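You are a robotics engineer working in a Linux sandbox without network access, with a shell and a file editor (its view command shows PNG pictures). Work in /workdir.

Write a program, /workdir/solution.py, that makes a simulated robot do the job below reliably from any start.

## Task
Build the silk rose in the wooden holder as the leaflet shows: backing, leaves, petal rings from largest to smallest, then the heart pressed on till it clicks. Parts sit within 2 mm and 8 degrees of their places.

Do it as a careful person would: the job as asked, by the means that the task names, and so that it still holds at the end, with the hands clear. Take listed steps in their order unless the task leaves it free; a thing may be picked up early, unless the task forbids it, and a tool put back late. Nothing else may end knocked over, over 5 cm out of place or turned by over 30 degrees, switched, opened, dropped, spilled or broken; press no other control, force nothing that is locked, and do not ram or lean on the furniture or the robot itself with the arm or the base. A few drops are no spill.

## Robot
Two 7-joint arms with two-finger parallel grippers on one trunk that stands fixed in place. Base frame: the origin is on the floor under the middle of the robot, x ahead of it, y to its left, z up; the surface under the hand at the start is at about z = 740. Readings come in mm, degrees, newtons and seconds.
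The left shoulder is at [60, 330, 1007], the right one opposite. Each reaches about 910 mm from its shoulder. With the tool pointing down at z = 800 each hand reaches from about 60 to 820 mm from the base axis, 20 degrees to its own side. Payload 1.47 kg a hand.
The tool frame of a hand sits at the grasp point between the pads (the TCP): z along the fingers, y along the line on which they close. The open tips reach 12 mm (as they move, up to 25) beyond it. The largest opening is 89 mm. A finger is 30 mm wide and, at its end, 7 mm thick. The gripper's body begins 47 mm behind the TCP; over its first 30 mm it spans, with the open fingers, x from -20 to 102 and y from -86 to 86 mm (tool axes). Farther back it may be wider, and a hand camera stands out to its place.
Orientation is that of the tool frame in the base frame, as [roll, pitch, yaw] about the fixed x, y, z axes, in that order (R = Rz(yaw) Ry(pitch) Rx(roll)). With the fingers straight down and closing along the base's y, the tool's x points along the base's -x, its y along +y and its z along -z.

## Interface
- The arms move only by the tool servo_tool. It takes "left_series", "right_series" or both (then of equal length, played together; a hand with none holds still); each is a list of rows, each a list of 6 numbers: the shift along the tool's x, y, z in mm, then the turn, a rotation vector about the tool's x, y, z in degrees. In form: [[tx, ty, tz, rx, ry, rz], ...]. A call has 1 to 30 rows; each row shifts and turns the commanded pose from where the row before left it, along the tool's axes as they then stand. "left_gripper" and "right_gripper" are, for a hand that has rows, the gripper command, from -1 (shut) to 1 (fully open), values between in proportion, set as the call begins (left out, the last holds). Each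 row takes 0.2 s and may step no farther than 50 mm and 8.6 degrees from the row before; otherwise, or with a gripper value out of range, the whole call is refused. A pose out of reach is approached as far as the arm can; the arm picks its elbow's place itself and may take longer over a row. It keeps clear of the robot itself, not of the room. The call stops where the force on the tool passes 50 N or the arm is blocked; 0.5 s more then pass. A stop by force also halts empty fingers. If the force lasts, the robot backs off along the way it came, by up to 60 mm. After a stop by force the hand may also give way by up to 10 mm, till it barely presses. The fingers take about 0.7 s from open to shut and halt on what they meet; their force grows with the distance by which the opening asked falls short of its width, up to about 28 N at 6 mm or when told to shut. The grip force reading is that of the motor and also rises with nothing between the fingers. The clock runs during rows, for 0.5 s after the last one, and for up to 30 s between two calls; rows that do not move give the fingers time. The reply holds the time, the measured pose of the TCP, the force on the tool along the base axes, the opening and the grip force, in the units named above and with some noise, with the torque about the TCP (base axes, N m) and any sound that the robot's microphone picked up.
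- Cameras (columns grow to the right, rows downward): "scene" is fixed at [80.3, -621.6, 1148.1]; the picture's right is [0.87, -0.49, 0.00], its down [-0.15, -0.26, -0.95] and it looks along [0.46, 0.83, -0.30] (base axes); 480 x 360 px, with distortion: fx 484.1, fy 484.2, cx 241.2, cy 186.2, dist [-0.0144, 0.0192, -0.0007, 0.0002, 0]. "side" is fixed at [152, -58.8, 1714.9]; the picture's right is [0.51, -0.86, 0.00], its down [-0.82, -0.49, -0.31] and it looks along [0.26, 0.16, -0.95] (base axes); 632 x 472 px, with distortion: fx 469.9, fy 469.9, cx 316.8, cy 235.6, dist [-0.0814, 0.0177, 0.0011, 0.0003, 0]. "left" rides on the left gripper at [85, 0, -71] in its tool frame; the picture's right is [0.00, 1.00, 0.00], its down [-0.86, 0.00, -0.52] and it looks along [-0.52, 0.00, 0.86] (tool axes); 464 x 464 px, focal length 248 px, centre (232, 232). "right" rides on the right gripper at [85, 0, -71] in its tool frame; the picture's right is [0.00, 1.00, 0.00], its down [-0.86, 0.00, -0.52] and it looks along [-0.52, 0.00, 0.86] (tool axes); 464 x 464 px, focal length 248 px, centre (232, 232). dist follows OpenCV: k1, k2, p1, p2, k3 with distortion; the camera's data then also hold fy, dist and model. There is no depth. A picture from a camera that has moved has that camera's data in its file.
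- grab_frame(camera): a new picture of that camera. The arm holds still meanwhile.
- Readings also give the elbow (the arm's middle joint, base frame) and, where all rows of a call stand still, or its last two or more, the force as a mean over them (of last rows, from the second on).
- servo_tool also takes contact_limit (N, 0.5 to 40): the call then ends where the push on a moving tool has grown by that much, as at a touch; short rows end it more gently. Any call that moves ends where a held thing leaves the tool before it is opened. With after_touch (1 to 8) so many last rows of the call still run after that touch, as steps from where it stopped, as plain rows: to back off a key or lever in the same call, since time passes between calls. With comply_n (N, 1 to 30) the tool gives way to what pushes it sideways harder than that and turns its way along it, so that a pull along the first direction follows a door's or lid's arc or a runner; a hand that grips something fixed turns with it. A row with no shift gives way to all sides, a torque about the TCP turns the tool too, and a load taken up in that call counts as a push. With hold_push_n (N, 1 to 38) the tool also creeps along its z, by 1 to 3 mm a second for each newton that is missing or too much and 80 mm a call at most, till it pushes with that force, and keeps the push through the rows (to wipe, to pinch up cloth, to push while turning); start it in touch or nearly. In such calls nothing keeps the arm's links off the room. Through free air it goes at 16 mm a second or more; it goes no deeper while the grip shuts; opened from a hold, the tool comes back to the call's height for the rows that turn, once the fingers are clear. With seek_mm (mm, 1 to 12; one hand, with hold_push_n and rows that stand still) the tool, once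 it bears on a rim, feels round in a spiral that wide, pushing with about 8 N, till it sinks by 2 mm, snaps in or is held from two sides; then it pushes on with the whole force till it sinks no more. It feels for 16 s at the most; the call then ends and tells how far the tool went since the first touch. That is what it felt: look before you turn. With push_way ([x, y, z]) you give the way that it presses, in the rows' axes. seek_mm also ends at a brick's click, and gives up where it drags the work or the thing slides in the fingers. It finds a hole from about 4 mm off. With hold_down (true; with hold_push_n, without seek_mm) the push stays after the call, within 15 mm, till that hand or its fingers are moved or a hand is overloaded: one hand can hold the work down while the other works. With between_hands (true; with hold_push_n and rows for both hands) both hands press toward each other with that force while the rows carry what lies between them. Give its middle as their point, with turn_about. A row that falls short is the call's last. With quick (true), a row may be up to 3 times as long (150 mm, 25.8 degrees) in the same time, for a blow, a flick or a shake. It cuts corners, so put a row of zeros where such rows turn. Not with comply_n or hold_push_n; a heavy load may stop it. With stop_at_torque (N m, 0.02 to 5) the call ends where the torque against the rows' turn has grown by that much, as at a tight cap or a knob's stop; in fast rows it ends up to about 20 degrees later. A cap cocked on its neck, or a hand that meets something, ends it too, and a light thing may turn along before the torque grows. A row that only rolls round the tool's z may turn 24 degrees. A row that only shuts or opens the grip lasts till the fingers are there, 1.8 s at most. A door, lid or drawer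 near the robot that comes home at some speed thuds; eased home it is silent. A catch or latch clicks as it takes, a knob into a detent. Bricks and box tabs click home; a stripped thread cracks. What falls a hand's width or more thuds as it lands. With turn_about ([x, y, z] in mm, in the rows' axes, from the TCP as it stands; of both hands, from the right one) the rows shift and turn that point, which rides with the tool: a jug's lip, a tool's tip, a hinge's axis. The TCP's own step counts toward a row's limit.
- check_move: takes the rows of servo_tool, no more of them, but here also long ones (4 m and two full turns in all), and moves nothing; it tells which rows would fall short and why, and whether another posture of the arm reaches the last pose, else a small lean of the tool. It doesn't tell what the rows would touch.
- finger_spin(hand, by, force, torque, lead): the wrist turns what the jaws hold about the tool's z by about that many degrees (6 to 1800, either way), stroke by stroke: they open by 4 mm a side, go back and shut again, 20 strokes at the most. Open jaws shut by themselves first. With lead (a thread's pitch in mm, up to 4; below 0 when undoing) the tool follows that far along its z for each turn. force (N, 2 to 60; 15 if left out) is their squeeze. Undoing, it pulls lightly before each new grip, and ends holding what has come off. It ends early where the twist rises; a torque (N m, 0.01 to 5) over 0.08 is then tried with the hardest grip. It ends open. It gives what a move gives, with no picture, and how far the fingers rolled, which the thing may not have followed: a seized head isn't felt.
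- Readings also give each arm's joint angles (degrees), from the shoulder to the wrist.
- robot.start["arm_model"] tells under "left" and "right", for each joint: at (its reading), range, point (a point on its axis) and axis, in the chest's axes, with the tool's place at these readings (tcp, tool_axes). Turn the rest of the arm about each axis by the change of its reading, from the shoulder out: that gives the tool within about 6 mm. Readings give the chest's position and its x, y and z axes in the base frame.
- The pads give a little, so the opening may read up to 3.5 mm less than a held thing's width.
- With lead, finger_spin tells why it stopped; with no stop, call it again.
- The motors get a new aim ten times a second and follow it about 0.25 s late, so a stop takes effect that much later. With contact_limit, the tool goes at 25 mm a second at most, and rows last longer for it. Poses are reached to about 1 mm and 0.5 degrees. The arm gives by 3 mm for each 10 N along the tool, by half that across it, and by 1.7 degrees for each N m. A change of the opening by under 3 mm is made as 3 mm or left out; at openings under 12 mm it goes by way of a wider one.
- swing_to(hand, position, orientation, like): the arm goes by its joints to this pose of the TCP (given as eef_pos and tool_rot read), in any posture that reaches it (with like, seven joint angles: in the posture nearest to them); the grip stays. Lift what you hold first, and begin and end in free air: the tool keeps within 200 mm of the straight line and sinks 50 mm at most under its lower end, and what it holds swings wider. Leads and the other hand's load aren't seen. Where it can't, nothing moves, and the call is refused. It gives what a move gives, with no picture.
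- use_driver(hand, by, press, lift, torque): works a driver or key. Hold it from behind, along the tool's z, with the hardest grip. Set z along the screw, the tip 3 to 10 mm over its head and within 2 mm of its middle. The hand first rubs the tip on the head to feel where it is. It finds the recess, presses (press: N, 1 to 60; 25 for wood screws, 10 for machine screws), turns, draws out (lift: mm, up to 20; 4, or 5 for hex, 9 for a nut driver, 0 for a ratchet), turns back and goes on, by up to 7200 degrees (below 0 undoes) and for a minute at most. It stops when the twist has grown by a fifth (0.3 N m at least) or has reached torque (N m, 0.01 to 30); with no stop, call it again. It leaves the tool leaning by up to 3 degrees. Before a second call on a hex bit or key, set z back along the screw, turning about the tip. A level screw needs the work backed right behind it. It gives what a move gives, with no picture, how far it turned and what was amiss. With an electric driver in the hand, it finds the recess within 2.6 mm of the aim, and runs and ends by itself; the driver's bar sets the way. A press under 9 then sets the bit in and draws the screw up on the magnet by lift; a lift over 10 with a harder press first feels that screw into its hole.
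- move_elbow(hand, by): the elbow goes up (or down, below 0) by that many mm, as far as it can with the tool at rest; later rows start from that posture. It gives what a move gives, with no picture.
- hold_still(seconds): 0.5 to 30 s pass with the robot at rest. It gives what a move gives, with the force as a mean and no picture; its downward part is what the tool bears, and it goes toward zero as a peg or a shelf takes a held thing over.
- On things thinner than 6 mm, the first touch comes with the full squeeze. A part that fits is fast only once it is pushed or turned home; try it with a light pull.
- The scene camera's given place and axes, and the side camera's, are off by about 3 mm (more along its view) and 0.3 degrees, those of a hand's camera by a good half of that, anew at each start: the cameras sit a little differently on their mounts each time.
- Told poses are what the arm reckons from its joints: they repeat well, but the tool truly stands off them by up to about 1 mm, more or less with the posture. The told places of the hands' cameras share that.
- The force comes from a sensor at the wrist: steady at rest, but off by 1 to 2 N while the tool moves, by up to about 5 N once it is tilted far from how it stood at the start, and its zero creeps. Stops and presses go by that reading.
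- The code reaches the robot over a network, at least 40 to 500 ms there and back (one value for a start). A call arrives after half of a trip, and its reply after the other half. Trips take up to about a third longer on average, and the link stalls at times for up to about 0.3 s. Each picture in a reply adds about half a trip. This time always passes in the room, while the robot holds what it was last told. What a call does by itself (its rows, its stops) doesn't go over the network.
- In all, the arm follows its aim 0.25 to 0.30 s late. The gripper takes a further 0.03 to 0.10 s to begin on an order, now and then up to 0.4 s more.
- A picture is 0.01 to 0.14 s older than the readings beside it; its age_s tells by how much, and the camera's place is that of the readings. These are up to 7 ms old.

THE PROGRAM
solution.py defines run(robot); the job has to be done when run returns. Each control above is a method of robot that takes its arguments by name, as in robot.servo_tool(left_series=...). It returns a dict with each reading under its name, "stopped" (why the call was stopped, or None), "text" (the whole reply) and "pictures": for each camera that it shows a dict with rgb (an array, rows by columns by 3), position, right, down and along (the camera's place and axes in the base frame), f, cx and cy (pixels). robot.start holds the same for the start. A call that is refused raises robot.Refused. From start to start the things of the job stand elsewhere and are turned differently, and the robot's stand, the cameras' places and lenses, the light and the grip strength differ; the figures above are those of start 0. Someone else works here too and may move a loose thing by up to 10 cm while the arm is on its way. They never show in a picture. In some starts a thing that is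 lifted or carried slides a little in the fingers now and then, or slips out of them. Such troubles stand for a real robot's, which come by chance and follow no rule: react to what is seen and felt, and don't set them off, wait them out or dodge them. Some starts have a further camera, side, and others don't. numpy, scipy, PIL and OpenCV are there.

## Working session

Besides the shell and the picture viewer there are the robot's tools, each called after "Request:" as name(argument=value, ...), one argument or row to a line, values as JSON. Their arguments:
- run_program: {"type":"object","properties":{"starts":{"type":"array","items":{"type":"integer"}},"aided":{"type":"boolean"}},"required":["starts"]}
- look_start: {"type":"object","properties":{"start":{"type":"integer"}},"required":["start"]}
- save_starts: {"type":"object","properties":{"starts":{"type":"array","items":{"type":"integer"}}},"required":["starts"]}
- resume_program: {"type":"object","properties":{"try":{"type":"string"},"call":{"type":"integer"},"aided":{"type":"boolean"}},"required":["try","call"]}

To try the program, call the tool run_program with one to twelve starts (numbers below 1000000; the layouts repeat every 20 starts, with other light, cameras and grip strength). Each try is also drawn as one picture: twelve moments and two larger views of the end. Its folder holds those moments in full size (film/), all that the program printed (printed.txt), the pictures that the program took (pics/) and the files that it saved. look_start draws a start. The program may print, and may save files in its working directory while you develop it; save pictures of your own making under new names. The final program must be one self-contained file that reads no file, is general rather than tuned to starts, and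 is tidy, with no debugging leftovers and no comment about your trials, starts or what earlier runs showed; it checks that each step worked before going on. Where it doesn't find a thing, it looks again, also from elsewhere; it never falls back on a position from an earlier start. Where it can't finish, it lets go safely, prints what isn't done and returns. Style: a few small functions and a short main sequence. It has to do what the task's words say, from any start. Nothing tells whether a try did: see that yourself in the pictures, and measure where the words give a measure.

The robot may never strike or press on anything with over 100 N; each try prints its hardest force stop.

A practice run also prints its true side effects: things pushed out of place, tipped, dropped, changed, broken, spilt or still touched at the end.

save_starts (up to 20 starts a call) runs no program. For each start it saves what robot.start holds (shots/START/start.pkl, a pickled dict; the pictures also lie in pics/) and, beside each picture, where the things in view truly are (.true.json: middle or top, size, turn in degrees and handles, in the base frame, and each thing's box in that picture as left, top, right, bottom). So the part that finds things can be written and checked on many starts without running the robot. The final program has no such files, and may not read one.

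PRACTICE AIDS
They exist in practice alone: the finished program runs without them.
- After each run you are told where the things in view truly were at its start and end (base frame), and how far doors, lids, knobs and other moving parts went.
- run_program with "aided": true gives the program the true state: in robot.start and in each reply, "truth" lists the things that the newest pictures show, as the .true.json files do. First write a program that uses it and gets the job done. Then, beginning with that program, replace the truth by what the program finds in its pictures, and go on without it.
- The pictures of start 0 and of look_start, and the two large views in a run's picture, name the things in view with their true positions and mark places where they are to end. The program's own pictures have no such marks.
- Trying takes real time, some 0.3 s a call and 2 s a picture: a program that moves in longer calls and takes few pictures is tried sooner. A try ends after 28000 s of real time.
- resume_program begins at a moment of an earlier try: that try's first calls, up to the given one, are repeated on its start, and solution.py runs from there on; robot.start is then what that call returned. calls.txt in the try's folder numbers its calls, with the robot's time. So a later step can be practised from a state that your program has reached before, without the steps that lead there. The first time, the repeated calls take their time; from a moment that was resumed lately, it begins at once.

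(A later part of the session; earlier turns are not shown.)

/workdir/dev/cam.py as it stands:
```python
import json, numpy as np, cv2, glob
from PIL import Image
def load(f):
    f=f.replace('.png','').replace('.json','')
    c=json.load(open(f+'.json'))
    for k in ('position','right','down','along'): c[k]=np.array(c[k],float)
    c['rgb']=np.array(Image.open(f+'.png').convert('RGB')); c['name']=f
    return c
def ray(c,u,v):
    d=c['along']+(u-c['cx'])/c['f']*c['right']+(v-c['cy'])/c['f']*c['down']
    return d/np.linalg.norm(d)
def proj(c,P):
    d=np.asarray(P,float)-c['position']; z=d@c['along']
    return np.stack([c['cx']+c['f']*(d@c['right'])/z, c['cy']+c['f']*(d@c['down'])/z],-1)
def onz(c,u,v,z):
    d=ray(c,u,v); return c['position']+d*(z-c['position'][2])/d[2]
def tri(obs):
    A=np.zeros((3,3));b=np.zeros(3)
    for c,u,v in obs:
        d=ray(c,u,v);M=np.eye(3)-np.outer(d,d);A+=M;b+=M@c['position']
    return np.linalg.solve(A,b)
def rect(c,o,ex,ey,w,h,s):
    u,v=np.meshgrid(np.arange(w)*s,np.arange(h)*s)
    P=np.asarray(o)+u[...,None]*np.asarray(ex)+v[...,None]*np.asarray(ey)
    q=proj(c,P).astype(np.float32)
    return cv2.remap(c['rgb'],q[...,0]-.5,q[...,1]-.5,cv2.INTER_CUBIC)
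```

```bash
cd /workdir && cat src/c_hand.py src/d_bench.py
```

```text
# ---------------------------------------------------------------- the hands

def fingertips(opening):
    """How far the fingertips reach beyond the TCP; they swing on links of 55 mm."""
    return np.sqrt(55 ** 2 - (opening / 2 - 9) ** 2) - 30


class Hand:
    def __init__(self, robot, side):
        self.robot, self.side, self.sign = robot, side, 1 if side == "left" else -1
        self.gain, self.mount = 1.0, np.zeros(3)  # corrections to the camera's colours and place
        self.load = None
        self.read(robot.start)
        view = self.view(robot.start)
        below = [[(*self.pose[:2, 3] + (x, y), TABLE) for x in range(-40, 40, 4)] for y in range(-120, 120, 4)]
        self.gain = WOOD / np.median(view.sample(view.project(below)), axis=(0, 1))

    def read(self, reply):
        self.pose = shift(*reply[self.side + "_eef_pos"])
        self.pose[:3, :3] = Rotation.from_euler("xyz", reply[self.side + "_tool_rot"], degrees=True).as_matrix()
        self.opening, self.reply = reply[self.side + "_opening"], reply

    def view(self, reply):
        picture = reply["pictures"][self.side]
        camera = shift(*picture["position"] + self.pose[:3, :3] @ self.mount)
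        camera[:3, :3] = np.c_[picture["right"], picture["down"], picture["along"]]
        return View((picture["rgb"] * self.gain).astype(np.float32), camera, picture["f"],
                    np.array([picture["cx"], picture["cy"]]) - 0.5)

    def look(self):
        return self.view(self.robot.grab_frame(camera=self.side))

    def distance(self, position):
        return norm(position[:2] - (60, 330 * self.sign))

    def heading(self, pose):
        """Where the camera faces, counted without a jump over the range that the wrist can turn."""
        return self.sign * ((self.sign * (bearing(pose[:, 1]) - 90) + 50) % 360 - 50)

    def rows(self, start, goal, step):
        swing = self.heading(goal) - self.heading(start)
        rest, way = rotvec(inv(turn(z=swing) @ start) @ goal), (goal - start)[:3, 3]
        count = int(max(norm(way) / step, (abs(swing) + norm(rest)) / 8)) + 1
        poses = [placed(turn(z=swing * t) @ start @ turn(*rest * t), start[:3, 3] + way * t)
                 for t in np.linspace(0, 1, count + 1)]
        return [[*d[:3, 3], *rotvec(d)] for d in inv(poses[:-1]) @ poses[1:]]

    def servo(self, rows, opening=None, **options):
        """Plays the rows; gives why they were stopped, or None."""
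        if opening is not None:
            options[self.side + "_gripper"] = min(2 * float(opening) / WIDE - 1, 1)
        for first in range(0, len(rows), 30):
            series = np.array(rows[first:first + 30], float).tolist()
            self.read(self.robot.servo_tool(**{self.side + "_series": series}, **options))
            if self.reply["stopped"]:
                return self.reply["stopped"]
        return None

    def move(self, *goals, step=35, **options):
        """Goes straight from pose to pose; gives why it was stopped, or None."""
        legs = zip((self.pose, *goals), goals)
        return self.servo([row for start, goal in legs for row in self.rows(start, goal, step)], **options)

    def go(self, *goals, **options):
        """A move that has to arrive."""
        stopped = self.move(*goals, **options)
        error = inv(self.pose) @ goals[-1]
        if stopped or norm(error[:3, 3]) > 6 or norm(rotvec(error)) > 4:
            LOG("short", error[:3, 3], rotvec(error), goals[-1][:3, 3], self.heading(goals[-1]), self.reply[self.side + "_joint angles"])  # DEV
            raise Retry(f"the {self.side} hand did not arrive: {stopped or 'out of reach'}")

    def settle(self, goal, within=0.4):
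        """Goes to the pose and trims what the arm is off by sideways."""
        self.go(goal)
        for _ in range(8):
            error = inv(self.pose) @ goal
            if norm((goal - self.pose)[:2, 3]) < within and norm(rotvec(error)) < 0.7:
                break
            self.servo([0.7 * np.r_[error[:3, 3], rotvec(error)]])

    def grip(self, opening):
        self.servo(np.zeros((4, 6)), opening)

    def raise_elbow(self):
        """The elbow sags as the wrist turns to and fro, which costs reach."""
        for _ in range(3):
            if abs(self.reply[self.side + "_joint angles"][2]) > 45:
                self.read(self.robot.move_elbow(hand=self.side, by=150))
                LOG("elbow", self.side, self.reply[self.side + "_joint angles"], level=2)  # DEV

    def reaches(self, tool):
        wrist = apply(tool, (0, 0, -247))
        nearest = 190 if tilt(tool) > 160 else 300
        return 30 <= self.sign * self.heading(tool) <= 250 and nearest < self.distance(wrist) < 690 and wrist[0] > 190

    def holds(self):
        return self.load is not None and abs(self.opening - self.load.width) < min(8, self.load.width / 2)


@dataclass
class Grip:
    tool: np.ndarray
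    width: float
    room: float = 0.0  # between the gripper and the nearest other thing

    @property
    def opening(self):
        return min(self.width + 12, WIDE)


@dataclass
class Load:
    part: Part
    pose: np.ndarray  # in the tool frame
    width: float


def room(grip, obstacles):
    """The distance from the open gripper, taken as a few boxes, to the nearest obstacle point."""
    x, y, z = apply(inv(grip.tool), obstacles).T
    points, gap, tip = np.c_[x, abs(y), z], grip.opening / 2, fingertips(grip.width)
    boxes = [((-15, grip.width / 2, tip - 12), (15, gap + 7, tip)),  # fingertips
             ((-16, 0, tip - 38), (16, gap + 14, tip - 12)),         # fingers
             ((-20, 0, -47), (20, max(55, gap + 42), tip - 38)),     # their links
             ((-38, 0, -150), (38, 70, -55)),                        # body
             ((20, -20, -130), (108, 20, -52)),                      # camera
             ((-55, -55, -310), (55, 55, -150))]                     # wrist
    return min(np.maximum(low - points, points - high).max(1).min() for low, high in np.array(boxes))


def grip_at(part, pose, orientation, tips):
    """The grip with the fingertips at that place, centred on what lies between the pads."""
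    tool = placed(orientation, tips)
    x, y, z = apply(inv(tool) @ pose, solid(part)).T
    between = y[(abs(x) < 15) & (z < 0)]
    width = min(np.ptp(between) + 1, WIDE)
    return Grip(tool @ shift(y=(between.min() + between.max()) / 2, z=-fingertips(width)), width)


def grips_from_above(part, pose):
    if tilt(pose) > 30:
        middle = shift(*apply(pose, part.middle)[:2])
        tools = [middle @ pointing(bearing(pose[:, 2]) + 90 * k) for k in range(4)]
        return [grip_at(part, pose, tool, apply(tool, (aside, 0, -TABLE - height)))
                for height in (3, 7) for aside in (0, -8, 8) for tool in tools]
    if part is LEAVES:
        frames = [pose @ turn(z=120 * k) for k in range(3)]
        return [grip_at(part, pose, pointing(bearing(leaf[:, 0])), apply(leaf, (32, 0, part.grip))) for leaf in frames]
    first, step = {1: (0, 30), 3: (30, 60), 4: (45, 90), 5: (18, 36)}[part.fold]  # a pad across two petals
    return [grip_at(part, pose, pointing(bearing(pose[:, 0]) + angle), apply(pose, (0, 0, part.grip)))
            for angle in range(first, 360, step)]


def grips_to_right(part, pose):
    """Slanting grips on a part that lies on its side, with the pads' lower corner under its axis."""
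    corner = apply(pose, (0, 0, 3 if part is BACKING else part.grip + 6))
    corner[2] = max(TABLE + 2, corner[2] - 18)
    tools = [pointing(bearing(pose[:, 2]), -55), pointing(bearing(pose[:, 2]) + 180, 35)]
    return [grip_at(part, pose, tool, corner + 15 * np.sign(tool[2, 0]) * tool[:3, 0]) for tool in tools]


# ---------------------------------------------------------------- the bench

class Bench:
    """What is known of the table, and the moves across it."""

    def __init__(self, robot):
        self.hands = [Hand(robot, "left"), Hand(robot, "right")]
        self.holder = None
        self.loose, self.built = {}, []
        self.leaflet, self.spots = np.zeros((0, 3)), np.zeros((0, 3))
        self.centre = np.mean([hand.pose[:2, 3] for hand in self.hands], axis=0)
        seen = identify([hand.view(robot.start) for hand in self.hands], [HOLDER])
        if seen:
            self.centre = seen[HOLDER][:2, 3]

    def seat(self, part):
        return self.holder @ shift(z=RECESS + part.seat) @ turn(z=part.phase)

    def rose(self, parts):
        return np.vstack([apply(self.holder, HOLDER.points)] + [apply(self.seat(p), solid(p)) for p in parts])[::15]

    def obstacles(self, but, built=None):
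        others = [apply(pose, solid(part))[::15] for part, pose in self.loose.items() if part is not but]
        return np.vstack([self.leaflet, self.rose(built or self.built), *others])

    def park(self, hand):
        goal = shift(400, self.centre[1] + 430 * hand.sign, TABLE + 200) @ pointing(90 * hand.sign)
        if norm((goal - hand.pose)[:3, 3]) > 20:
            self.cross(hand, goal)

    def cross(self, hand, goal, **options):
        """Up, over everything and in front of the leaflet, then to the goal."""
        def aloft(pose, front=np.inf):
            return placed(pose, (min(pose[0, 3], front), pose[1, 3], max(pose[2, 3], TRAVEL)))

        front = self.leaflet[:, 0].min(initial=np.inf) - 60
        hand.go(aloft(hand.pose), aloft(hand.pose, front), aloft(goal, front), aloft(goal), goal, **options)
        hand.raise_elbow()

    def travel(self, hand, goal, **options):
        self.park(self.hands[hand is self.hands[0]])
        self.cross(hand, goal, **options)

    def overview(self, ahead, height):
        views = []
        for hand in self.hands:
            for aside in (80, 350):
                eye = shift(self.centre[0] + ahead, self.centre[1] + aside * hand.sign, TABLE + height)
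                self.travel(hand, eye @ pointing(90 * hand.sign, -20) @ shift(*-CAMERA), opening=WIDE)
                views.append(hand.look())
        return views

    def survey(self):
        """Finds the holder and the loose parts, from more places if one is missing."""
        wanted, views = [HOLDER] * (self.holder is None) + [p for p in KIT if p not in self.built], []
        for ahead, height in ((-20, 340), (110, 400), (-120, 400)):
            views += self.overview(ahead, height)
            found = identify(views, wanted)
            LOG("survey", [(p.name[:8], at[:2, 3], round(tilt(at)), round(SCORES[p], 2).item()) for p, at in found.items()], level=2)  # DEV
            LOG("survey", "missing", [p.name for p in wanted if p not in found], "low %.2f" % min([SCORES[p] for p in found], default=0))  # DEV
            if len(found) == len(wanted):
                break
        if self.holder is None:
            if HOLDER not in found:
                raise Retry("the holder was not found")
            self.holder = square_to_tabs(views, found.pop(HOLDER))
            self.centre = self.holder[:2, 3]
        self.loose = found
        self.leaflet, self.spots = find_leaflet(views, self.holder), table_spots(views, self.holder)
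        LOG("holder", PS(self.holder), "leaflet", self.leaflet[[0, -1]] if len(self.leaflet) else None, len(self.spots))  # DEV

    def free_spots(self, part, near):
        """Places on the table with room round them, the handiest first."""
        gaps = cKDTree(self.obstacles(part, KIT)[:, :2]).query(self.spots[:, :2])[0] - part.radius
        return self.spots[np.argsort(norm(self.spots[:, :2] - near[:2], axis=1) + 30 * np.maximum(45 - gaps, 0))]

    def hand_for(self, part):
        """The nearer hand, minding that it should reach the holder too."""
        if part not in self.loose:
            raise Retry(f"the {part.name} was not found")
        return min(self.hands, key=lambda hand: hand.distance(self.loose[part][:3, 3])
                   + 400 * (hand.distance(self.holder[:3, 3]) > REACH))

    def ranked(self, hand, part, grips, built=None):
        """The grips that the hand reaches, the roomiest and handiest first."""
        obstacles = self.obstacles(part, built)
        grips = [Grip(g.tool, g.width, room(g, obstacles)) for g in grips if hand.reaches(g.tool)]
        return sorted(grips, key=lambda g: abs(abs(hand.heading(g.tool)) - 110) / 50 + g.width / 4 - min(g.room, 12))
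```

```bash
cd /workdir && cat src/e_steps.py src/z_dev.py; ls runs; ls dev
```

```text
# ---------------------------------------------------------------- the steps

def calibrate(bench, hand):
    """Finds where the camera sits on the hand, from views of the holder with the wrist turned."""
    holder, shots = bench.holder, []
    for heading, ahead in ((90, 60), (45, 0), (135, 0), (225, 0)):
        goal = holder @ shift(z=85) @ pointing(heading * hand.sign) @ shift(x=-ahead)
        hand.go(goal) if shots else bench.travel(hand, goal)
        shots.append((hand.look(), hand.pose[:3, :3]))
    for reach in (10, 8, 6, 4, 3, 2, 2):
        rows = []
        for view, axes in shots:
            points, normals, gaps, _ = edges(view, HOLDER, holder, reach)
            slope = pull(view, points, normals)
            rows.append(np.c_[slope[:, :2], -slope @ axes, gaps] / np.hypot(1, 2 * gaps / reach)[:, None])
        step = np.linalg.lstsq(np.vstack(rows)[:, :5], np.vstack(rows)[:, 5], rcond=None)[0]
        holder, hand.mount = shift(*step[:2]) @ holder, hand.mount + step[2:]
        for view, axes in shots:
            view.camera[:3, 3] += axes @ step[2:]
    LOG("cal", hand.side, hand.mount, PS(holder), "%.2f" % match([view for view, _ in shots], HOLDER, holder))  # DEV
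    if match([view for view, _ in shots], HOLDER, holder) < 0.4:
        hand.mount = np.zeros(3)
        raise Retry("the holder was not seen well enough")
    bench.holder = holder


def inspect(bench, hand, part):
    """Looks at a loose part closely from two sides."""
    grips = bench.ranked(hand, part, grips_from_above(BACKING, shift(*apply(bench.loose[part], part.middle))))
    if not grips:
        raise Retry(f"the {part.name} is out of reach")
    across = [g for g in grips if abs(hand.heading(g.tool) - hand.heading(grips[0].tool)) > 80]
    views = []
    for grip in across[:1] + grips[:1]:
        bench.travel(hand, placed(grip.tool, (*grip.tool[:2, 3], TRAVEL)), opening=WIDE)
        views.append(hand.look())
    near = [p for p, at in bench.loose.items() if norm((at - bench.loose[part])[:2, 3]) < 120]
    found = identify(views, near)
    if part not in found:
        raise Retry(f"the {part.name} is no longer where it was")
    LOG(part.name, PS(found[part]), "%.2f" % SCORES[part], "moved %.0f" % norm((found[part] - bench.loose[part])[:2, 3]), TR(part))  # DEV
    bench.loose.update(found)


def take(bench, hand, part, grips):
    """Takes the part with the best of the grips and lifts it off the table."""
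    pose, grips = bench.loose[part], bench.ranked(hand, part, grips)
    if not grips or grips[0].room < -2:
        raise Retry(f"there is no room to grip the {part.name}")
    grip = grips[0]
    bench.travel(hand, placed(grip.tool, (*grip.tool[:2, 3], TRAVEL)), opening=grip.opening)
    for height in (25, 0):
        if height:
            hand.settle(shift(z=height) @ grip.tool, within=0.8)
        elif hand.move(grip.tool, step=5, contact_limit=4) and (hand.pose - grip.tool)[2, 3] > 3:
            raise Retry(f"the fingers met something on the way to the {part.name}")
        view = hand.look()
        now = fit([view], part, pose, (5, 5, 1, 1, 1, 5))
        LOG("  there?", height, (now - pose)[:3, 3], "%.2f" % match([view], part, now), level=1)  # DEV
        if norm((now - pose)[:2, 3]) > 3.5 or match([view], part, now) < 0.2:
            raise Retry(f"the {part.name} has moved")
    hand.load = Load(part, inv(hand.pose) @ pose, grip.width)
    hand.grip(0)
    LOG("  grip", hand.side, "head %.0f room %.0f width %.1f" % (hand.heading(grip.tool), grip.room, grip.width), hand.opening)  # DEV
    if not hand.holds():
        raise Retry(f"the fingers missed the {part.name}")
    hand.load.width = hand.opening
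    del bench.loose[part]
    hand.go(shift(z=20) @ hand.pose, step=10)


def release(hand):
    """Opens the fingers a little and draws them straight up."""
    hand.load = None
    hand.grip(hand.opening + 10)
    hand.move(shift(z=30) @ hand.pose, step=15)


def watch_load(hand):
    """Sees how the part sits in the fingers; gives the view."""
    view, load = hand.look(), hand.load
    pose = fit([view], load.part, hand.pose @ load.pose, (5, 3, 3, 5, 5, 10))
    LOG("  held", PS(inv(hand.pose @ load.pose) @ pose), "%.2f" % match([view], load.part, pose), hand.opening, PS(pose), TR(load.part))  # DEV
    if not hand.holds() or match([view], load.part, pose) < 0.3:
        raise Retry(f"the {load.part.name} has slipped")
    load.pose = inv(hand.pose) @ pose
    return view


def lay_down(bench, hand, tools):
    """Sets the load on the table with the first of the tool poses that is in reach and has room."""
    load = hand.load
    obstacles = bench.obstacles(load.part)
    tool = next((t for t in tools if hand.reaches(t) and room(Grip(t, load.width), obstacles) > 15), None)
    if tool is None:
        raise Retry(f"there is no room to put the {load.part.name} down")
    bench.travel(hand, shift(z=15) @ tool)
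    hand.move(shift(z=-4) @ tool, step=2, contact_limit=3)
    LOG("  laid", PS(hand.pose @ load.pose), "head %.0f" % hand.heading(tool), (hand.pose - tool)[2, 3].round(1))  # DEV
    bench.loose[load.part] = hand.pose @ load.pose
    release(hand)


def lowered(load, spot, orientation):
    """The tool's pose when its load touches the table over the spot."""
    return resting(load.part, spot, orientation @ load.pose) @ inv(load.pose)


def put_aside(bench, hand, near):
    lay_down(bench, hand, (lowered(hand.load, spot, hand.pose) for spot in bench.free_spots(hand.load.part, near)))


def clear_away(bench, part):
    """Moves a part aside if the growing rose would cover it or keep the fingers from it."""
    hand = bench.hand_for(part)
    pose = bench.loose[part]
    gap = cKDTree(bench.rose(KIT)[:, :2]).query(apply(pose, part.points[::15])[:, :2])[0].min()
    grips = bench.ranked(hand, part, grips_from_above(part, pose), KIT)
    if gap < 12 or gap < 60 and grips and grips[0].room < 8:
        LOG("clear away", part.name, round(gap))  # DEV
        inspect(bench, hand, part)
        take(bench, hand, part, grips_from_above(part, bench.loose[part]))
        put_aside(bench, hand, pose[:3, 3])


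def stand_up(bench, hand, part):
    """Stands a lying part on its foot; where the arm can't get at it so, lays it more handily."""
    pose = bench.loose[part]
    spots = bench.free_spots(part, pose[:3, 3])
    grips = [grip for grip in bench.ranked(hand, part, grips_to_right(part, pose)) if grip.room > 10]
    if grips:
        take(bench, hand, part, grips)
        lean = min(range(-58, 39), key=lambda lean: tilt(pointing(0, lean) @ hand.load.pose))
        ways = [(spot, pointing(hand.sign * heading, lean)) for spot in spots for heading in (110, 60, 160)]
    else:
        take(bench, hand, part, grips_from_above(part, pose))
        ways = [(spot, pointing(hand.sign * heading)) for spot in spots for heading in (130, 80, 180, 40, 230)]
        ways = (way for way in ways if any(g.room > 30 for g in bench.ranked(hand, part, grips_to_right(
            part, resting(part, way[0], way[1] @ hand.load.pose)))))
    lay_down(bench, hand, (lowered(hand.load, *way) for way in ways))


def fetch(bench, part):
    """Gives a hand that holds the part upright and reaches the holder."""
    for _ in range(6):
        hand = bench.hand_for(part)
        inspect(bench, hand, part)
        if tilt(bench.loose[part]) > 30:
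            stand_up(bench, hand, part)
            continue
        take(bench, hand, part, grips_from_above(part, bench.loose[part]))
        if hand.distance(bench.holder[:3, 3]) < REACH:
            return hand
        put_aside(bench, hand, apply(bench.holder, (-150, 0, 0)))
    raise Retry(f"the {part.name} does not stay upright")


def aim(bench, hand):
    """The tool pose that has the load in its place, from one picture of both the load and the holder."""
    part = hand.load.part
    count = part.fold if part.fold > 1 else 12
    seat = min((bench.seat(part) @ turn(z=360 * k / count) for k in range(count)),
               key=lambda seat: abs(hand.heading(seat @ inv(hand.load.pose)) - 110 * hand.sign))
    over = pointing(hand.heading(seat @ inv(hand.load.pose)))
    bench.travel(hand, shift(*seat[:2, 3], TRAVEL) @ over @ shift(x=-CAMERA[0] - 20 * (part is LEAVES)))
    view = watch_load(hand)
    if part is BACKING:
        seat[:2, 3] = fit([view], HOLDER, bench.holder, (3, 3, 0.01, 0.01, 0.01, 0.01))[:2, 3]
    else:
        seat[:2, 3] = find_post(view, apply(bench.holder, (0, 0, RECESS + POST)))[:2]
    LOG("  aim", (seat - bench.holder)[:2, 3])  # DEV
    tool = seat @ inv(hand.load.pose)
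    if tilt(tool) < 170:
        raise Retry(f"the {part.name} sits askew in the fingers")
    return tool


def mount(bench, part):
    """Lowers the part into the recess or over the post, and lets go once it has gone in."""
    hand = fetch(bench, part)
    entry = 4 if part is BACKING else POST - part.seat  # where it would be stopped if it missed
    for x, y in ((0, 0), (0, 0), (1, 0), (-1, 0), (0, 1), (0, -1)):
        tool = aim(bench, hand) @ shift(*np.array([x, y]) * (1.0 if part is BACKING else 2.0))
        hand.go(placed(tool, (*tool[:2, 3], TRAVEL)))
        hand.settle(shift(z=entry + 4) @ tool)
        hand.look()  # DEV
        hand.move(shift(z=-entry - 7) @ hand.pose, step=2, contact_limit=3)
        LOG("  lowered", (hand.pose - tool)[:3, 3], "entry", entry, hand.reply[hand.side + "_force"])  # DEV
        hand.look(); LOG("   ", TR(part))  # DEV
        if (hand.pose - tool)[2, 3] < entry - (2.5 if part is BACKING else 4):
            hand.move(shift(z=0.5) @ hand.pose)
            release(hand)
            hand.go(shift(z=20) @ hand.pose @ shift(x=-50)); hand.look(); LOG("    after", TR(part))  # DEV
            bench.built.append(part)
            return
    raise Retry(f"the {part.name} does not go into its place")


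def recover(bench):
    """Puts down what is held, frees the fingers and looks the table over again."""
    for hand in bench.hands:
        if hand.holds():
            put_aside(bench, hand, hand.pose[:3, 3])
        elif hand.load:
            release(hand)
    bench.survey()


def persist(step, bench, *args):
    for attempt in range(6):
        try:
            if attempt:
                recover(bench)
            return step(bench, *args)
        except Retry as trouble:
            print(f"{step.__name__}: {trouble}")
    raise Retry(f"{step.__name__} failed six times")


def run(robot):
    robot = Spy(robot)  # DEV
    bench = Bench(robot)
    persist(Bench.survey, bench)
    for hand in bench.hands:
        persist(calibrate, bench, hand)
    for part in RINGS + [HEART]:
        persist(clear_away, bench, part)
    for part in KIT:
        persist(mount, bench, part)
    hand = min(bench.hands, key=lambda h: norm((h.pose - bench.holder)[:2, 3]))
    top = bench.seat(HEART) @ shift(z=31 + fingertips(6)) @ pointing(110 * hand.sign)
    bench.travel(hand, shift(z=25) @ top, opening=6); hand.settle(shift(z=25) @ top)
    hand.move(shift(z=-3) @ top, step=2, contact_limit=3); hand.look(); LOG("touch", (hand.pose - top)[:3, 3], TR(HEART))
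    for f in (10, 20, 30, 38):
        hand.servo(np.zeros((8, 6)), hold_push_n=f); hand.look(); LOG("press", f, (hand.pose - top)[:3, 3], hand.reply[hand.side + "_force"], TR(HEART), [k for k in hand.reply if not k.startswith(("left", "right"))])
    hand.move(shift(z=50) @ top); hand.look()
SCORES = {}  # DEV
LEVEL = 1  # DEV
TRUTH = {}  # DEV
def LOG(*a, level=1):  # DEV
    if level <= LEVEL: print("[%d]" % Spy.n, *a)  # DEV
np.set_printoptions(suppress=True, precision=1, linewidth=200)  # DEV
class Spy:  # DEV
    n = 0  # DEV
    def __init__(s, r): s.r, s.start, s.Refused = r, r.start, r.Refused  # DEV
    def __getattr__(s, name):  # DEV
        def call(**kw):  # DEV
            Spy.n += 1  # DEV
            rep = getattr(s.r, name)(**kw)  # DEV
            for t in rep.get("truth") or []: TRUTH[t["name"]] = (t["centre"], t["yaw"], t["tilt"], t["foot_top_z"])  # DEV
            extra = [l for l in rep["text"].split("\n") if not l.startswith(("time", "left", "right", "chest", "taken"))]  # DEV
            extra = [e[:110] for e in extra if "as much as was asked" not in e]  # DEV
            if extra: LOG("   !", extra)  # DEV
            return rep  # DEV
        return call  # DEV
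def TR(p): return [v for k, v in TRUTH.items() if k == p.name or k.endswith(" " + p.name)]  # DEV
def PS(T): return "%s yaw %.1f tilt %.1f" % (T[:3, 3], bearing(T[:, 0]), tilt(T))  # DEV
002_start0
003_start0
004_start0
005_start0
006_start0
007_start0
008_start0
base.py
cam.py
e1.py
mont.py
o1.txt
o2.txt
pic.py
shape.pkl
shape.py
shape2.py
t1.py
```

```bash
cd /workdir && tail -45 runs/008_start0/printed.txt | cut -c1-260; cat dev/pic.py dev/mont.py dev/t1.py; ls runs/008_start0/pics | tail -30; cat shots/0/*true.json | head -60
```

```text
[295]   grip right head -40 room 32 width 17.8 19.5
[298]    ! ["stopped in row 8 (right hand): the force on the tool changed by as much as was asked; the commanded pose now lies on the row's line, as far along as the tool got"]
[298]   laid [516.8 -88.8 742.8] yaw 70.1 tilt 0.4 head -110 2.8
mount: the heart is no longer where it was
[314] survey missing ['heart'] low 0.00
[324] survey missing ['heart'] low 0.00
[334] survey missing ['heart'] low 0.00
[334] holder [517.1 100.4 740. ] yaw 0.0 tilt 0.0 leaflet [[ 636.  -109.6  740. ]
 [ 797.5  314.4 1001. ]] 380
mount: the heart was not found
[344] survey missing ['heart'] low 0.00
[354] survey missing ['heart'] low 0.00
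[364] survey missing ['heart'] low 0.00
[364] holder [517.1 100.4 740. ] yaw 0.0 tilt 0.0 leaflet [[ 636.2 -109.6  740. ]
 [ 797.2  314.4 1001. ]] 380
mount: the heart was not found
[374] survey missing ['heart'] low 0.00
[384] survey missing ['heart'] low 0.00
[394] survey missing ['heart'] low 0.00
[394] holder [517.1 100.4 740. ] yaw 0.0 tilt 0.0 leaflet [[ 635.4 -109.6  740. ]
 [ 797.5  314.4 1001. ]] 380
mount: the heart was not found
[404] survey missing ['heart'] low 0.00
[414] survey missing ['heart'] low 0.00
[424] survey missing ['heart'] low 0.00
[424] holder [517.1 100.4 740. ] yaw 0.0 tilt 0.0 leaflet [[ 636.1 -109.6  740. ]
 [ 797.4  314.4 1001. ]] 380
mount: the heart was not found
[434] survey missing ['heart'] low 0.00
[444] survey missing ['heart'] low 0.00
[454] survey missing ['heart'] low 0.00
[454] holder [517.1 100.4 740. ] yaw 0.0 tilt 0.0 leaflet [[ 635.7 -109.6  740. ]
 [ 797.4  314.4 1001. ]] 380
mount: the heart was not found
Traceback (most recent call last):
  File "solution.py", line 846, in run
    persist(mount, bench, part)
    ~~~~~~~^^^^^^^^^^^^^^^^^^^^
  File "solution.py", line 834, in persist
    raise Retry(f"{step.__name__} failed six times")
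<run_path>.Retry: mount failed six times
import sys,glob,os
def pics(run):
    d=glob.glob(f'/workdir/runs/{int(run):03d}_*')[0]
    calls=[int(l.split()[0]) for l in open(d+'/calls.txt') if 'grab_frame' in l]
    fs=sorted([f for f in glob.glob(d+'/pics/*.png') if not os.path.basename(f).startswith('000')],key=lambda f:int(os.path.basename(f).split('_')[0]))
    if len(fs)!=len(calls): print('mismatch',len(fs),len(calls),file=sys.stderr)
    return dict(zip(calls,fs))
if __name__=='__main__':
    P=pics(sys.argv[1]); print(*[P[min(P,key=lambda c:abs(c-int(k)))] for k in sys.argv[2:]])
import sys
from PIL import Image
# usage: mont.py out cols scale rot files...
out,cols,scale,rot=sys.argv[1],int(sys.argv[2]),float(sys.argv[3]),int(sys.argv[4]); fs=sys.argv[5:]
crop=None
if ',' in fs[0]: crop=tuple(map(int,fs[0].split(','))); fs=fs[1:]
from PIL import ImageDraw
ims=[Image.open(f).convert('RGB') for f in fs]
if crop: ims=[i.crop(crop) for i in ims]
ims=[i.rotate(rot) for i in ims]
w=int(max(i.width for i in ims)*scale); h=int(max(i.height for i in ims)*scale)
W=Image.new('RGB',(w*cols,h*((len(ims)+cols-1)//cols)))
for k,im in enumerate(ims):
    W.paste(im.resize((int(im.width*scale),int(im.height*scale)),Image.LANCZOS),((k%cols)*w,(k//cols)*h))
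    ImageDraw.Draw(W).text(((k%cols)*w+3,(k//cols)*h+3),fs[k].split('/')[-1],fill=(0,255,255))
W.point(lambda v:int((v/255)**.6*255)).save(out,quality=88)
import sys,time,json,glob,pickle
from cam import load
exec(''.join(open('../src/'+f).read() for f in ['a_shapes.py','b_vision.py','z_dev.py']))
def mk(c,gain=None):
    T=np.eye(4); T[:3]=np.c_[c['right'],c['down'],c['along'],c['position']]
    v=View(c['rgb'].astype(np.float32),T,c['f'],np.array([c['cx'],c['cy']])-.5)
    if gain is None:
        g=np.stack(np.meshgrid(np.arange(340,520,4),c['position'][1]+np.arange(-100,100,4),[740.]),-1)[:,:,0]
        gain=WOOD/np.median(v.sample(v.project(g)),(0,1))
    v.rgb=(v.rgb*gain).astype(np.float32); v.gain=gain
    return v
if __name__=='__main__':
  for i in map(int,sys.argv[1:]):
    t=time.time()
    V=[mk(load(f'../shots/{i}/pics/000_{s}')) for s in ('left','right')]
    th={}
    for f in glob.glob(f'../shots/{i}/pics/*.true.json'):
        for x in json.load(open(f))['things']: th[x['name']]=x
    F=identify(V,KIT+[HOLDER]); out=[]
    for p in KIT:
        x=[v for k,v in th.items() if k==p.name or k.endswith(' '+p.name)][0]
        if p not in F: out.append(p.name[:8]+' MISSING'); continue
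        e=norm(apply(F[p],p.middle)[:2]-x['centre'][:2]); per=360/p.fold
        dy=bearing(F[p][:,2])-x['yaw'] if p is HEART else bearing(F[p][:,0])-(x['yaw']+90+p.phase)
        out.append('%.2f/%.0f/%.0f'%(SCORES[p],e,(dy+per/2)%per-per/2 if p is not BACKING else 0))
    print(i,'%.0fs'%(time.time()-t),F[HOLDER][:2,3].round() if HOLDER in F else None,'%.2f'%SCORES.get(HOLDER,0),*out)
468_left.json
468_left.png
471_right.json
471_right.png
473_right.json
473_right.png
476_left.json
476_left.png
478_left.json
478_left.png
481_right.json
481_right.png
483_right.json
483_right.png
487_left.json
487_left.png
489_left.json
489_left.png
492_right.json
492_right.png
494_right.json
494_right.png
497_left.json
497_left.png
499_left.json
499_left.png
502_right.json
502_right.png
504_right.json
504_right.pngcat: 'shots/0/*true.json': No such file or directory
```

```bash
cd /workdir && sed -n 1,200p runs/008_start0/printed.txt | grep -v "stopped in row" | cut -c1-230 | head -110; python3 dev/mont.py v/a.jpg 3 1 0 $(python3 dev/pic.py 8 266 270 294 303 305 262)
```

```text
[20] survey missing [] low 0.71
[20] holder [517.2 100.2 740. ] yaw 0.0 tilt 0.0 leaflet [[ 636.9 -109.8  740. ]
 [ 798.7  306.2 1001. ]] 354
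[29] cal left [ 0.8  0.  -0.9] [517.1  99.1 740. ] yaw 0.0 tilt 0.0 0.87
[40] cal right [0.3 0.1 1.2] [517.1 100.4 740. ] yaw 0.0 tilt 0.0 0.92
[40] clear away medium petal ring 9
[46] medium petal ring [427.8  68.4 740. ] yaw 40.1 tilt 0.2 0.87 moved 1 [([428.0, 69.0, 753.0], 155.0, 0, [740.0, 766.0])]
[51]   there? 25 [0.1 0.3 0.2] 0.77
[53]   there? 0 [0.1 0.2 0.3] 0.54
[54]   grip left head 94 room 13 width 62.0 62.4
[57]   laid [377.5  69.8 739.1] yaw 40.1 tilt 0.2 head 94 -0.9
[63] backing [580.8 114.4 740. ] yaw 3.3 tilt 0.0 0.83 moved 1 [([581.0, 116.0, 760.0], -103.0, 0, [740.0, 779.0])]
[66]   there? 25 [-0.1  0.3  0. ] 0.86
[68]   there? 0 [0.2 0.4 0.1] 0.48
[69]   grip left head 123 room 15 width 5.4 4.7
[72]   held [-0.4  0.4 -0.4] yaw -0.0 tilt 0.1 0.78 4.7 [474.  174.4 822.2] yaw 0.3 tilt 0.1 [([474.0, 175.0, 842.0], -106.0, 0, [822.0, 862.0])]
[72]   aim [-0.1 -1.3]
[76]   lowered [-0.1  0.4 -0.2] entry 4 [0.3, 0.1, 1.3]
[77]     [([517.0, 100.0, 785.0], -106.0, 0, [765.0, 805.0])]
[82]     after [([517.0, 100.0, 785.0], -106.0, 0, [765.0, 805.0])]
[86] leaf collar [389.5 373.3 739.8] yaw 65.8 tilt 0.2 0.76 moved 1 [([398.0, 362.0, 747.0], 36.0, 0, [740.0, 755.0])]
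[89]   there? 25 [-0.2 -0.4  0.7] 0.68
[91]   there? 0 [-0.4 -0.3  0.7] 0.55
[92]   grip left head 66 room 67 width 30.9 28.9
[95]   held [-0.2  0.3  0.3] yaw -0.0 tilt 0.4 0.81 28.9 [553.  161.8 842.3] yaw 59.6 tilt 0.3 [([560.0, 150.0, 849.0], 30.0, 0, [842.0, 857.0])]
[95]   post area 202
[95]   aim [-0.2 -0.8]
[102]   lowered [-0.1  0.1  1.3] entry 33.0 [0.1, -0.2, 0.5]
[103]     [([525.0, 88.0, 782.0], 30.0, 3, [770.0, 794.0])]
[108]     after [([525.0, 88.0, 780.0], 30.0, 0, [773.0, 788.0])]
[114] largest petal ring [ 518.3 -104.4  738.9] yaw 26.5 tilt 0.6 0.83 moved 0 [([517.0, -104.0, 750.0], -103.0, 0, [740.0, 759.0])]
[119]   there? 25 [-0.3 -0.9 -0.2] 0.66
[121]   there? 0 [-0.3 -0.8 -0.1] 0.53
[122]   grip right head -100 room 25 width 83.9 83.2
[125]   held [-1.2  0.  -0.8] yaw 0.8 tilt 0.6 0.63 83.2 [522.6  15.7 846.4] yaw 39.8 tilt 1.1 [([521.0, 15.0, 857.0], -91.0, 1, [847.0, 867.0])]
[125]   post area 226
[125]   aim [0.4 0.3]
[130]   lowered [-0.  -0.3  1.1] entry 30.5 [-0.3, 0.0, 0.2]
[131]     [([516.0, 101.0, 786.0], -92.0, 1, [775.0, 796.0])]
[136]     after [([517.0, 101.0, 786.0], -91.0, 0, [776.0, 795.0])]
[141] large petal ring [540.4 283.5 739.8] yaw 3.1 tilt 0.3 0.92 moved 0 [([540.0, 285.0, 752.0], 175.0, 0, [740.0, 763.0])]
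[144]   there? 25 [0. 0. 0.] 0.75
[146]   there? 0 [-0.  -0.   0.3] 0.61
[147]   grip left head 93 room 31 width 72.5 71.2
[150]   held [ 1.3 -0.5  0.6] yaw -0.2 tilt 0.2 0.63 71.2 [479.3 176.3 839.8] yaw 25.4 tilt 0.6 [([479.0, 179.0, 851.0], -162.0, 0, [839.0, 863.0])]
[150]   post area 86
[150]   aim [ 0.  -1.5]
[155]   lowered [-0.4 -0.6  6.8] entry 28.0 [-0.1, -0.5, 1.2]
[156]     [([517.0, 100.0, 795.0], -162.0, 1, [782.0, 807.0])]
[161]     after [([517.0, 101.0, 791.0], -162.0, 0, [779.0, 803.0])]
[165] medium petal ring [376.4  70.3 739.9] yaw 41.4 tilt 0.1 0.90 moved 1 [([377.0, 71.0, 753.0], 156.0, 0, [740.0, 766.0])]
[168]   there? 25 [0.2 0.3 0.2] 0.71
[170]   there? 0 [0.2 0.6 0.1] 0.58
[171]   grip left head 59 room 28 width 62.0 61.6
[174]   held [ 0.2 -0.6 -0.5] yaw -0.7 tilt 1.2 0.64 61.6 [500.2 184.9 833. ] yaw 82.2 tilt 1.8 [([501.0, 185.0, 846.0], -162.0, 0, [833.0, 859.0])]
[174]   post area 81
[174]   aim [ 0.  -1.9]
[180]   lowered [-0.   0.2  8.7] entry 25.5 [0.0, 0.0, 0.5]
[181]     [([518.0, 99.0, 801.0], -161.0, 2, [787.0, 815.0])]
[186]     after [([518.0, 99.0, 795.0], -161.0, 0, [782.0, 808.0])]
[190] smallish petal ring [578.8 389.7 739.7] yaw 32.0 tilt 0.4 0.89 moved 0 [([578.0, 391.0, 754.0], 70.0, 0, [740.0, 768.0])]
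[193]   there? 25 [ 0.   0.2 -0.1] 0.70
[195]   there? 0 [-0.3  0.2  0.1] 0.53
[196]   grip left head 77 room 40 width 49.8 50.7
[199]   held [-0.9 -1.3  0.4] yaw -9.4 tilt 2.2 0.73 50.7 [507.6 183.1 829.5] yaw 42.7 tilt 2.4 [([508.0, 186.0, 843.0], 84.0, 1, [828.0, 857.0])]
[199]   post area 84
[199]   aim [ 0.2 -2.2]
[206]   lowered [ 0.1  0.1 10.6] entry 23.0 [0.3, -0.1, 0.8]
[207]     [([517.0, 100.0, 806.0], 93.0, 2, [790.0, 821.0])]
[212]     after [([517.0, 100.0, 799.0], 97.0, 0, [785.0, 813.0])]
[218] small petal ring [347.7 -30.1 739.3] yaw 54.1 tilt 0.3 0.89 moved 1 [([348.0, -31.0, 754.0], -145.0, 0, [740.0, 768.0])]
[222]   there? 25 [ 0.2 -0.6 -0.4] 0.68
[224]   there? 0 [-0.2 -1.  -0.4] 0.55
[225]   grip right head -171 room 30 width 39.7 40.0
[228]   held [ 0.8 -0.1 -0.2] yaw 1.3 tilt 1.0 0.66 40.0 [482.1  23.  825.8] yaw 111.0 tilt 1.2 [([482.0, 22.0, 841.0], -90.0, 1, [826.0, 855.0])]
[228]   post area 69
[228]   aim [-0.   0.5]
[236]   lowered [ 0.1  0.4 10.7] entry 20.5 [-0.5, -0.3, 0.9]
[237]     [([517.0, 101.0, 809.0], -91.0, 1, [795.0, 824.0])]
[242]     after [([516.0, 100.0, 802.0], -91.0, 0, [788.0, 816.0])]
[246] smallest petal ring [414.2 -25.  741.2] yaw 70.7 tilt 0.1 0.57 moved 1 [([414.0, -26.0, 753.0], -165.0, 0, [740.0, 767.0])]
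[250]   there? 25 [ 1.4  0.1 -0.4] 0.60
[252]   there? 0 [ 1.6  0.3 -0.6] 0.42
[253]   grip right head -139 room 28 width 31.8 32.0
[256]   held [ 1.1  0.9 -1.6] yaw -6.8 tilt 0.5 0.79 32.0 [544.2  20.5 823.6] yaw 131.9 tilt 0.3 [([544.0, 19.0, 837.0], -97.0, 0, [824.0, 851.0])]
[256]   post area 70
[256]   aim [-0.4 -0.3]
[260]   lowered [0.3 0.4 9.3] entry 18.0 [-0.4, 0.0, 0.1]
[261]     [([518.0, 99.0, 809.0], -89.0, 1, [796.0, 823.0])]
[266]     after [([518.0, 99.0, 805.0], -88.0, 0, [791.0, 818.0])]
[271] heart [565.3  27.5 748.7] yaw -37.5 tilt 90.0 0.89 moved 1 [([580.0, 34.0, 750.0], 18.0, 92, [739.0, 761.0])]
[274]   there? 25 [0.2 0.8 0.1] 0.51
[276]   there? 0 [0.2 1.6 0.1] 0.44
[277]   grip left head 107 room 10 width 30.5 32.0
[280]   laid [508.5 -79.1 748.7] yaw 93.6 tilt 89.8 head 230 0.3
[289] heart [508.  -80.3 748.6] yaw 173.6 tilt 90.0 0.89 moved 1 [([496.0, -71.0, 750.0], -141.0, 92, [738.0, 763.0])]
[292]   there? 25 [-0.2 -0.1  0.6] 0.73
[294]   there? 0 [-0.  -0.6  0.6] 0.44
[295]   grip right head -40 room 32 width 17.8 19.5
[298]   laid [516.8 -88.8 742.8] yaw 70.1 tilt 0.4 head -110 2.8
mount: the heart is no longer where it was
[314] survey missing ['heart'] low 0.00
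[324] survey missing ['heart'] low 0.00
[334] survey missing ['heart'] low 0.00
[334] holder [517.1 100.4 740. ] yaw 0.0 tilt 0.0 leaflet [[ 636.  -109.6  740. ]
 [ 797.5  314.4 1001. ]] 380
mount: the heart was not found
[344] survey missing ['heart'] low 0.00
[354] survey missing ['heart'] low 0.00
[364] survey missing ['heart'] low 0.00
```

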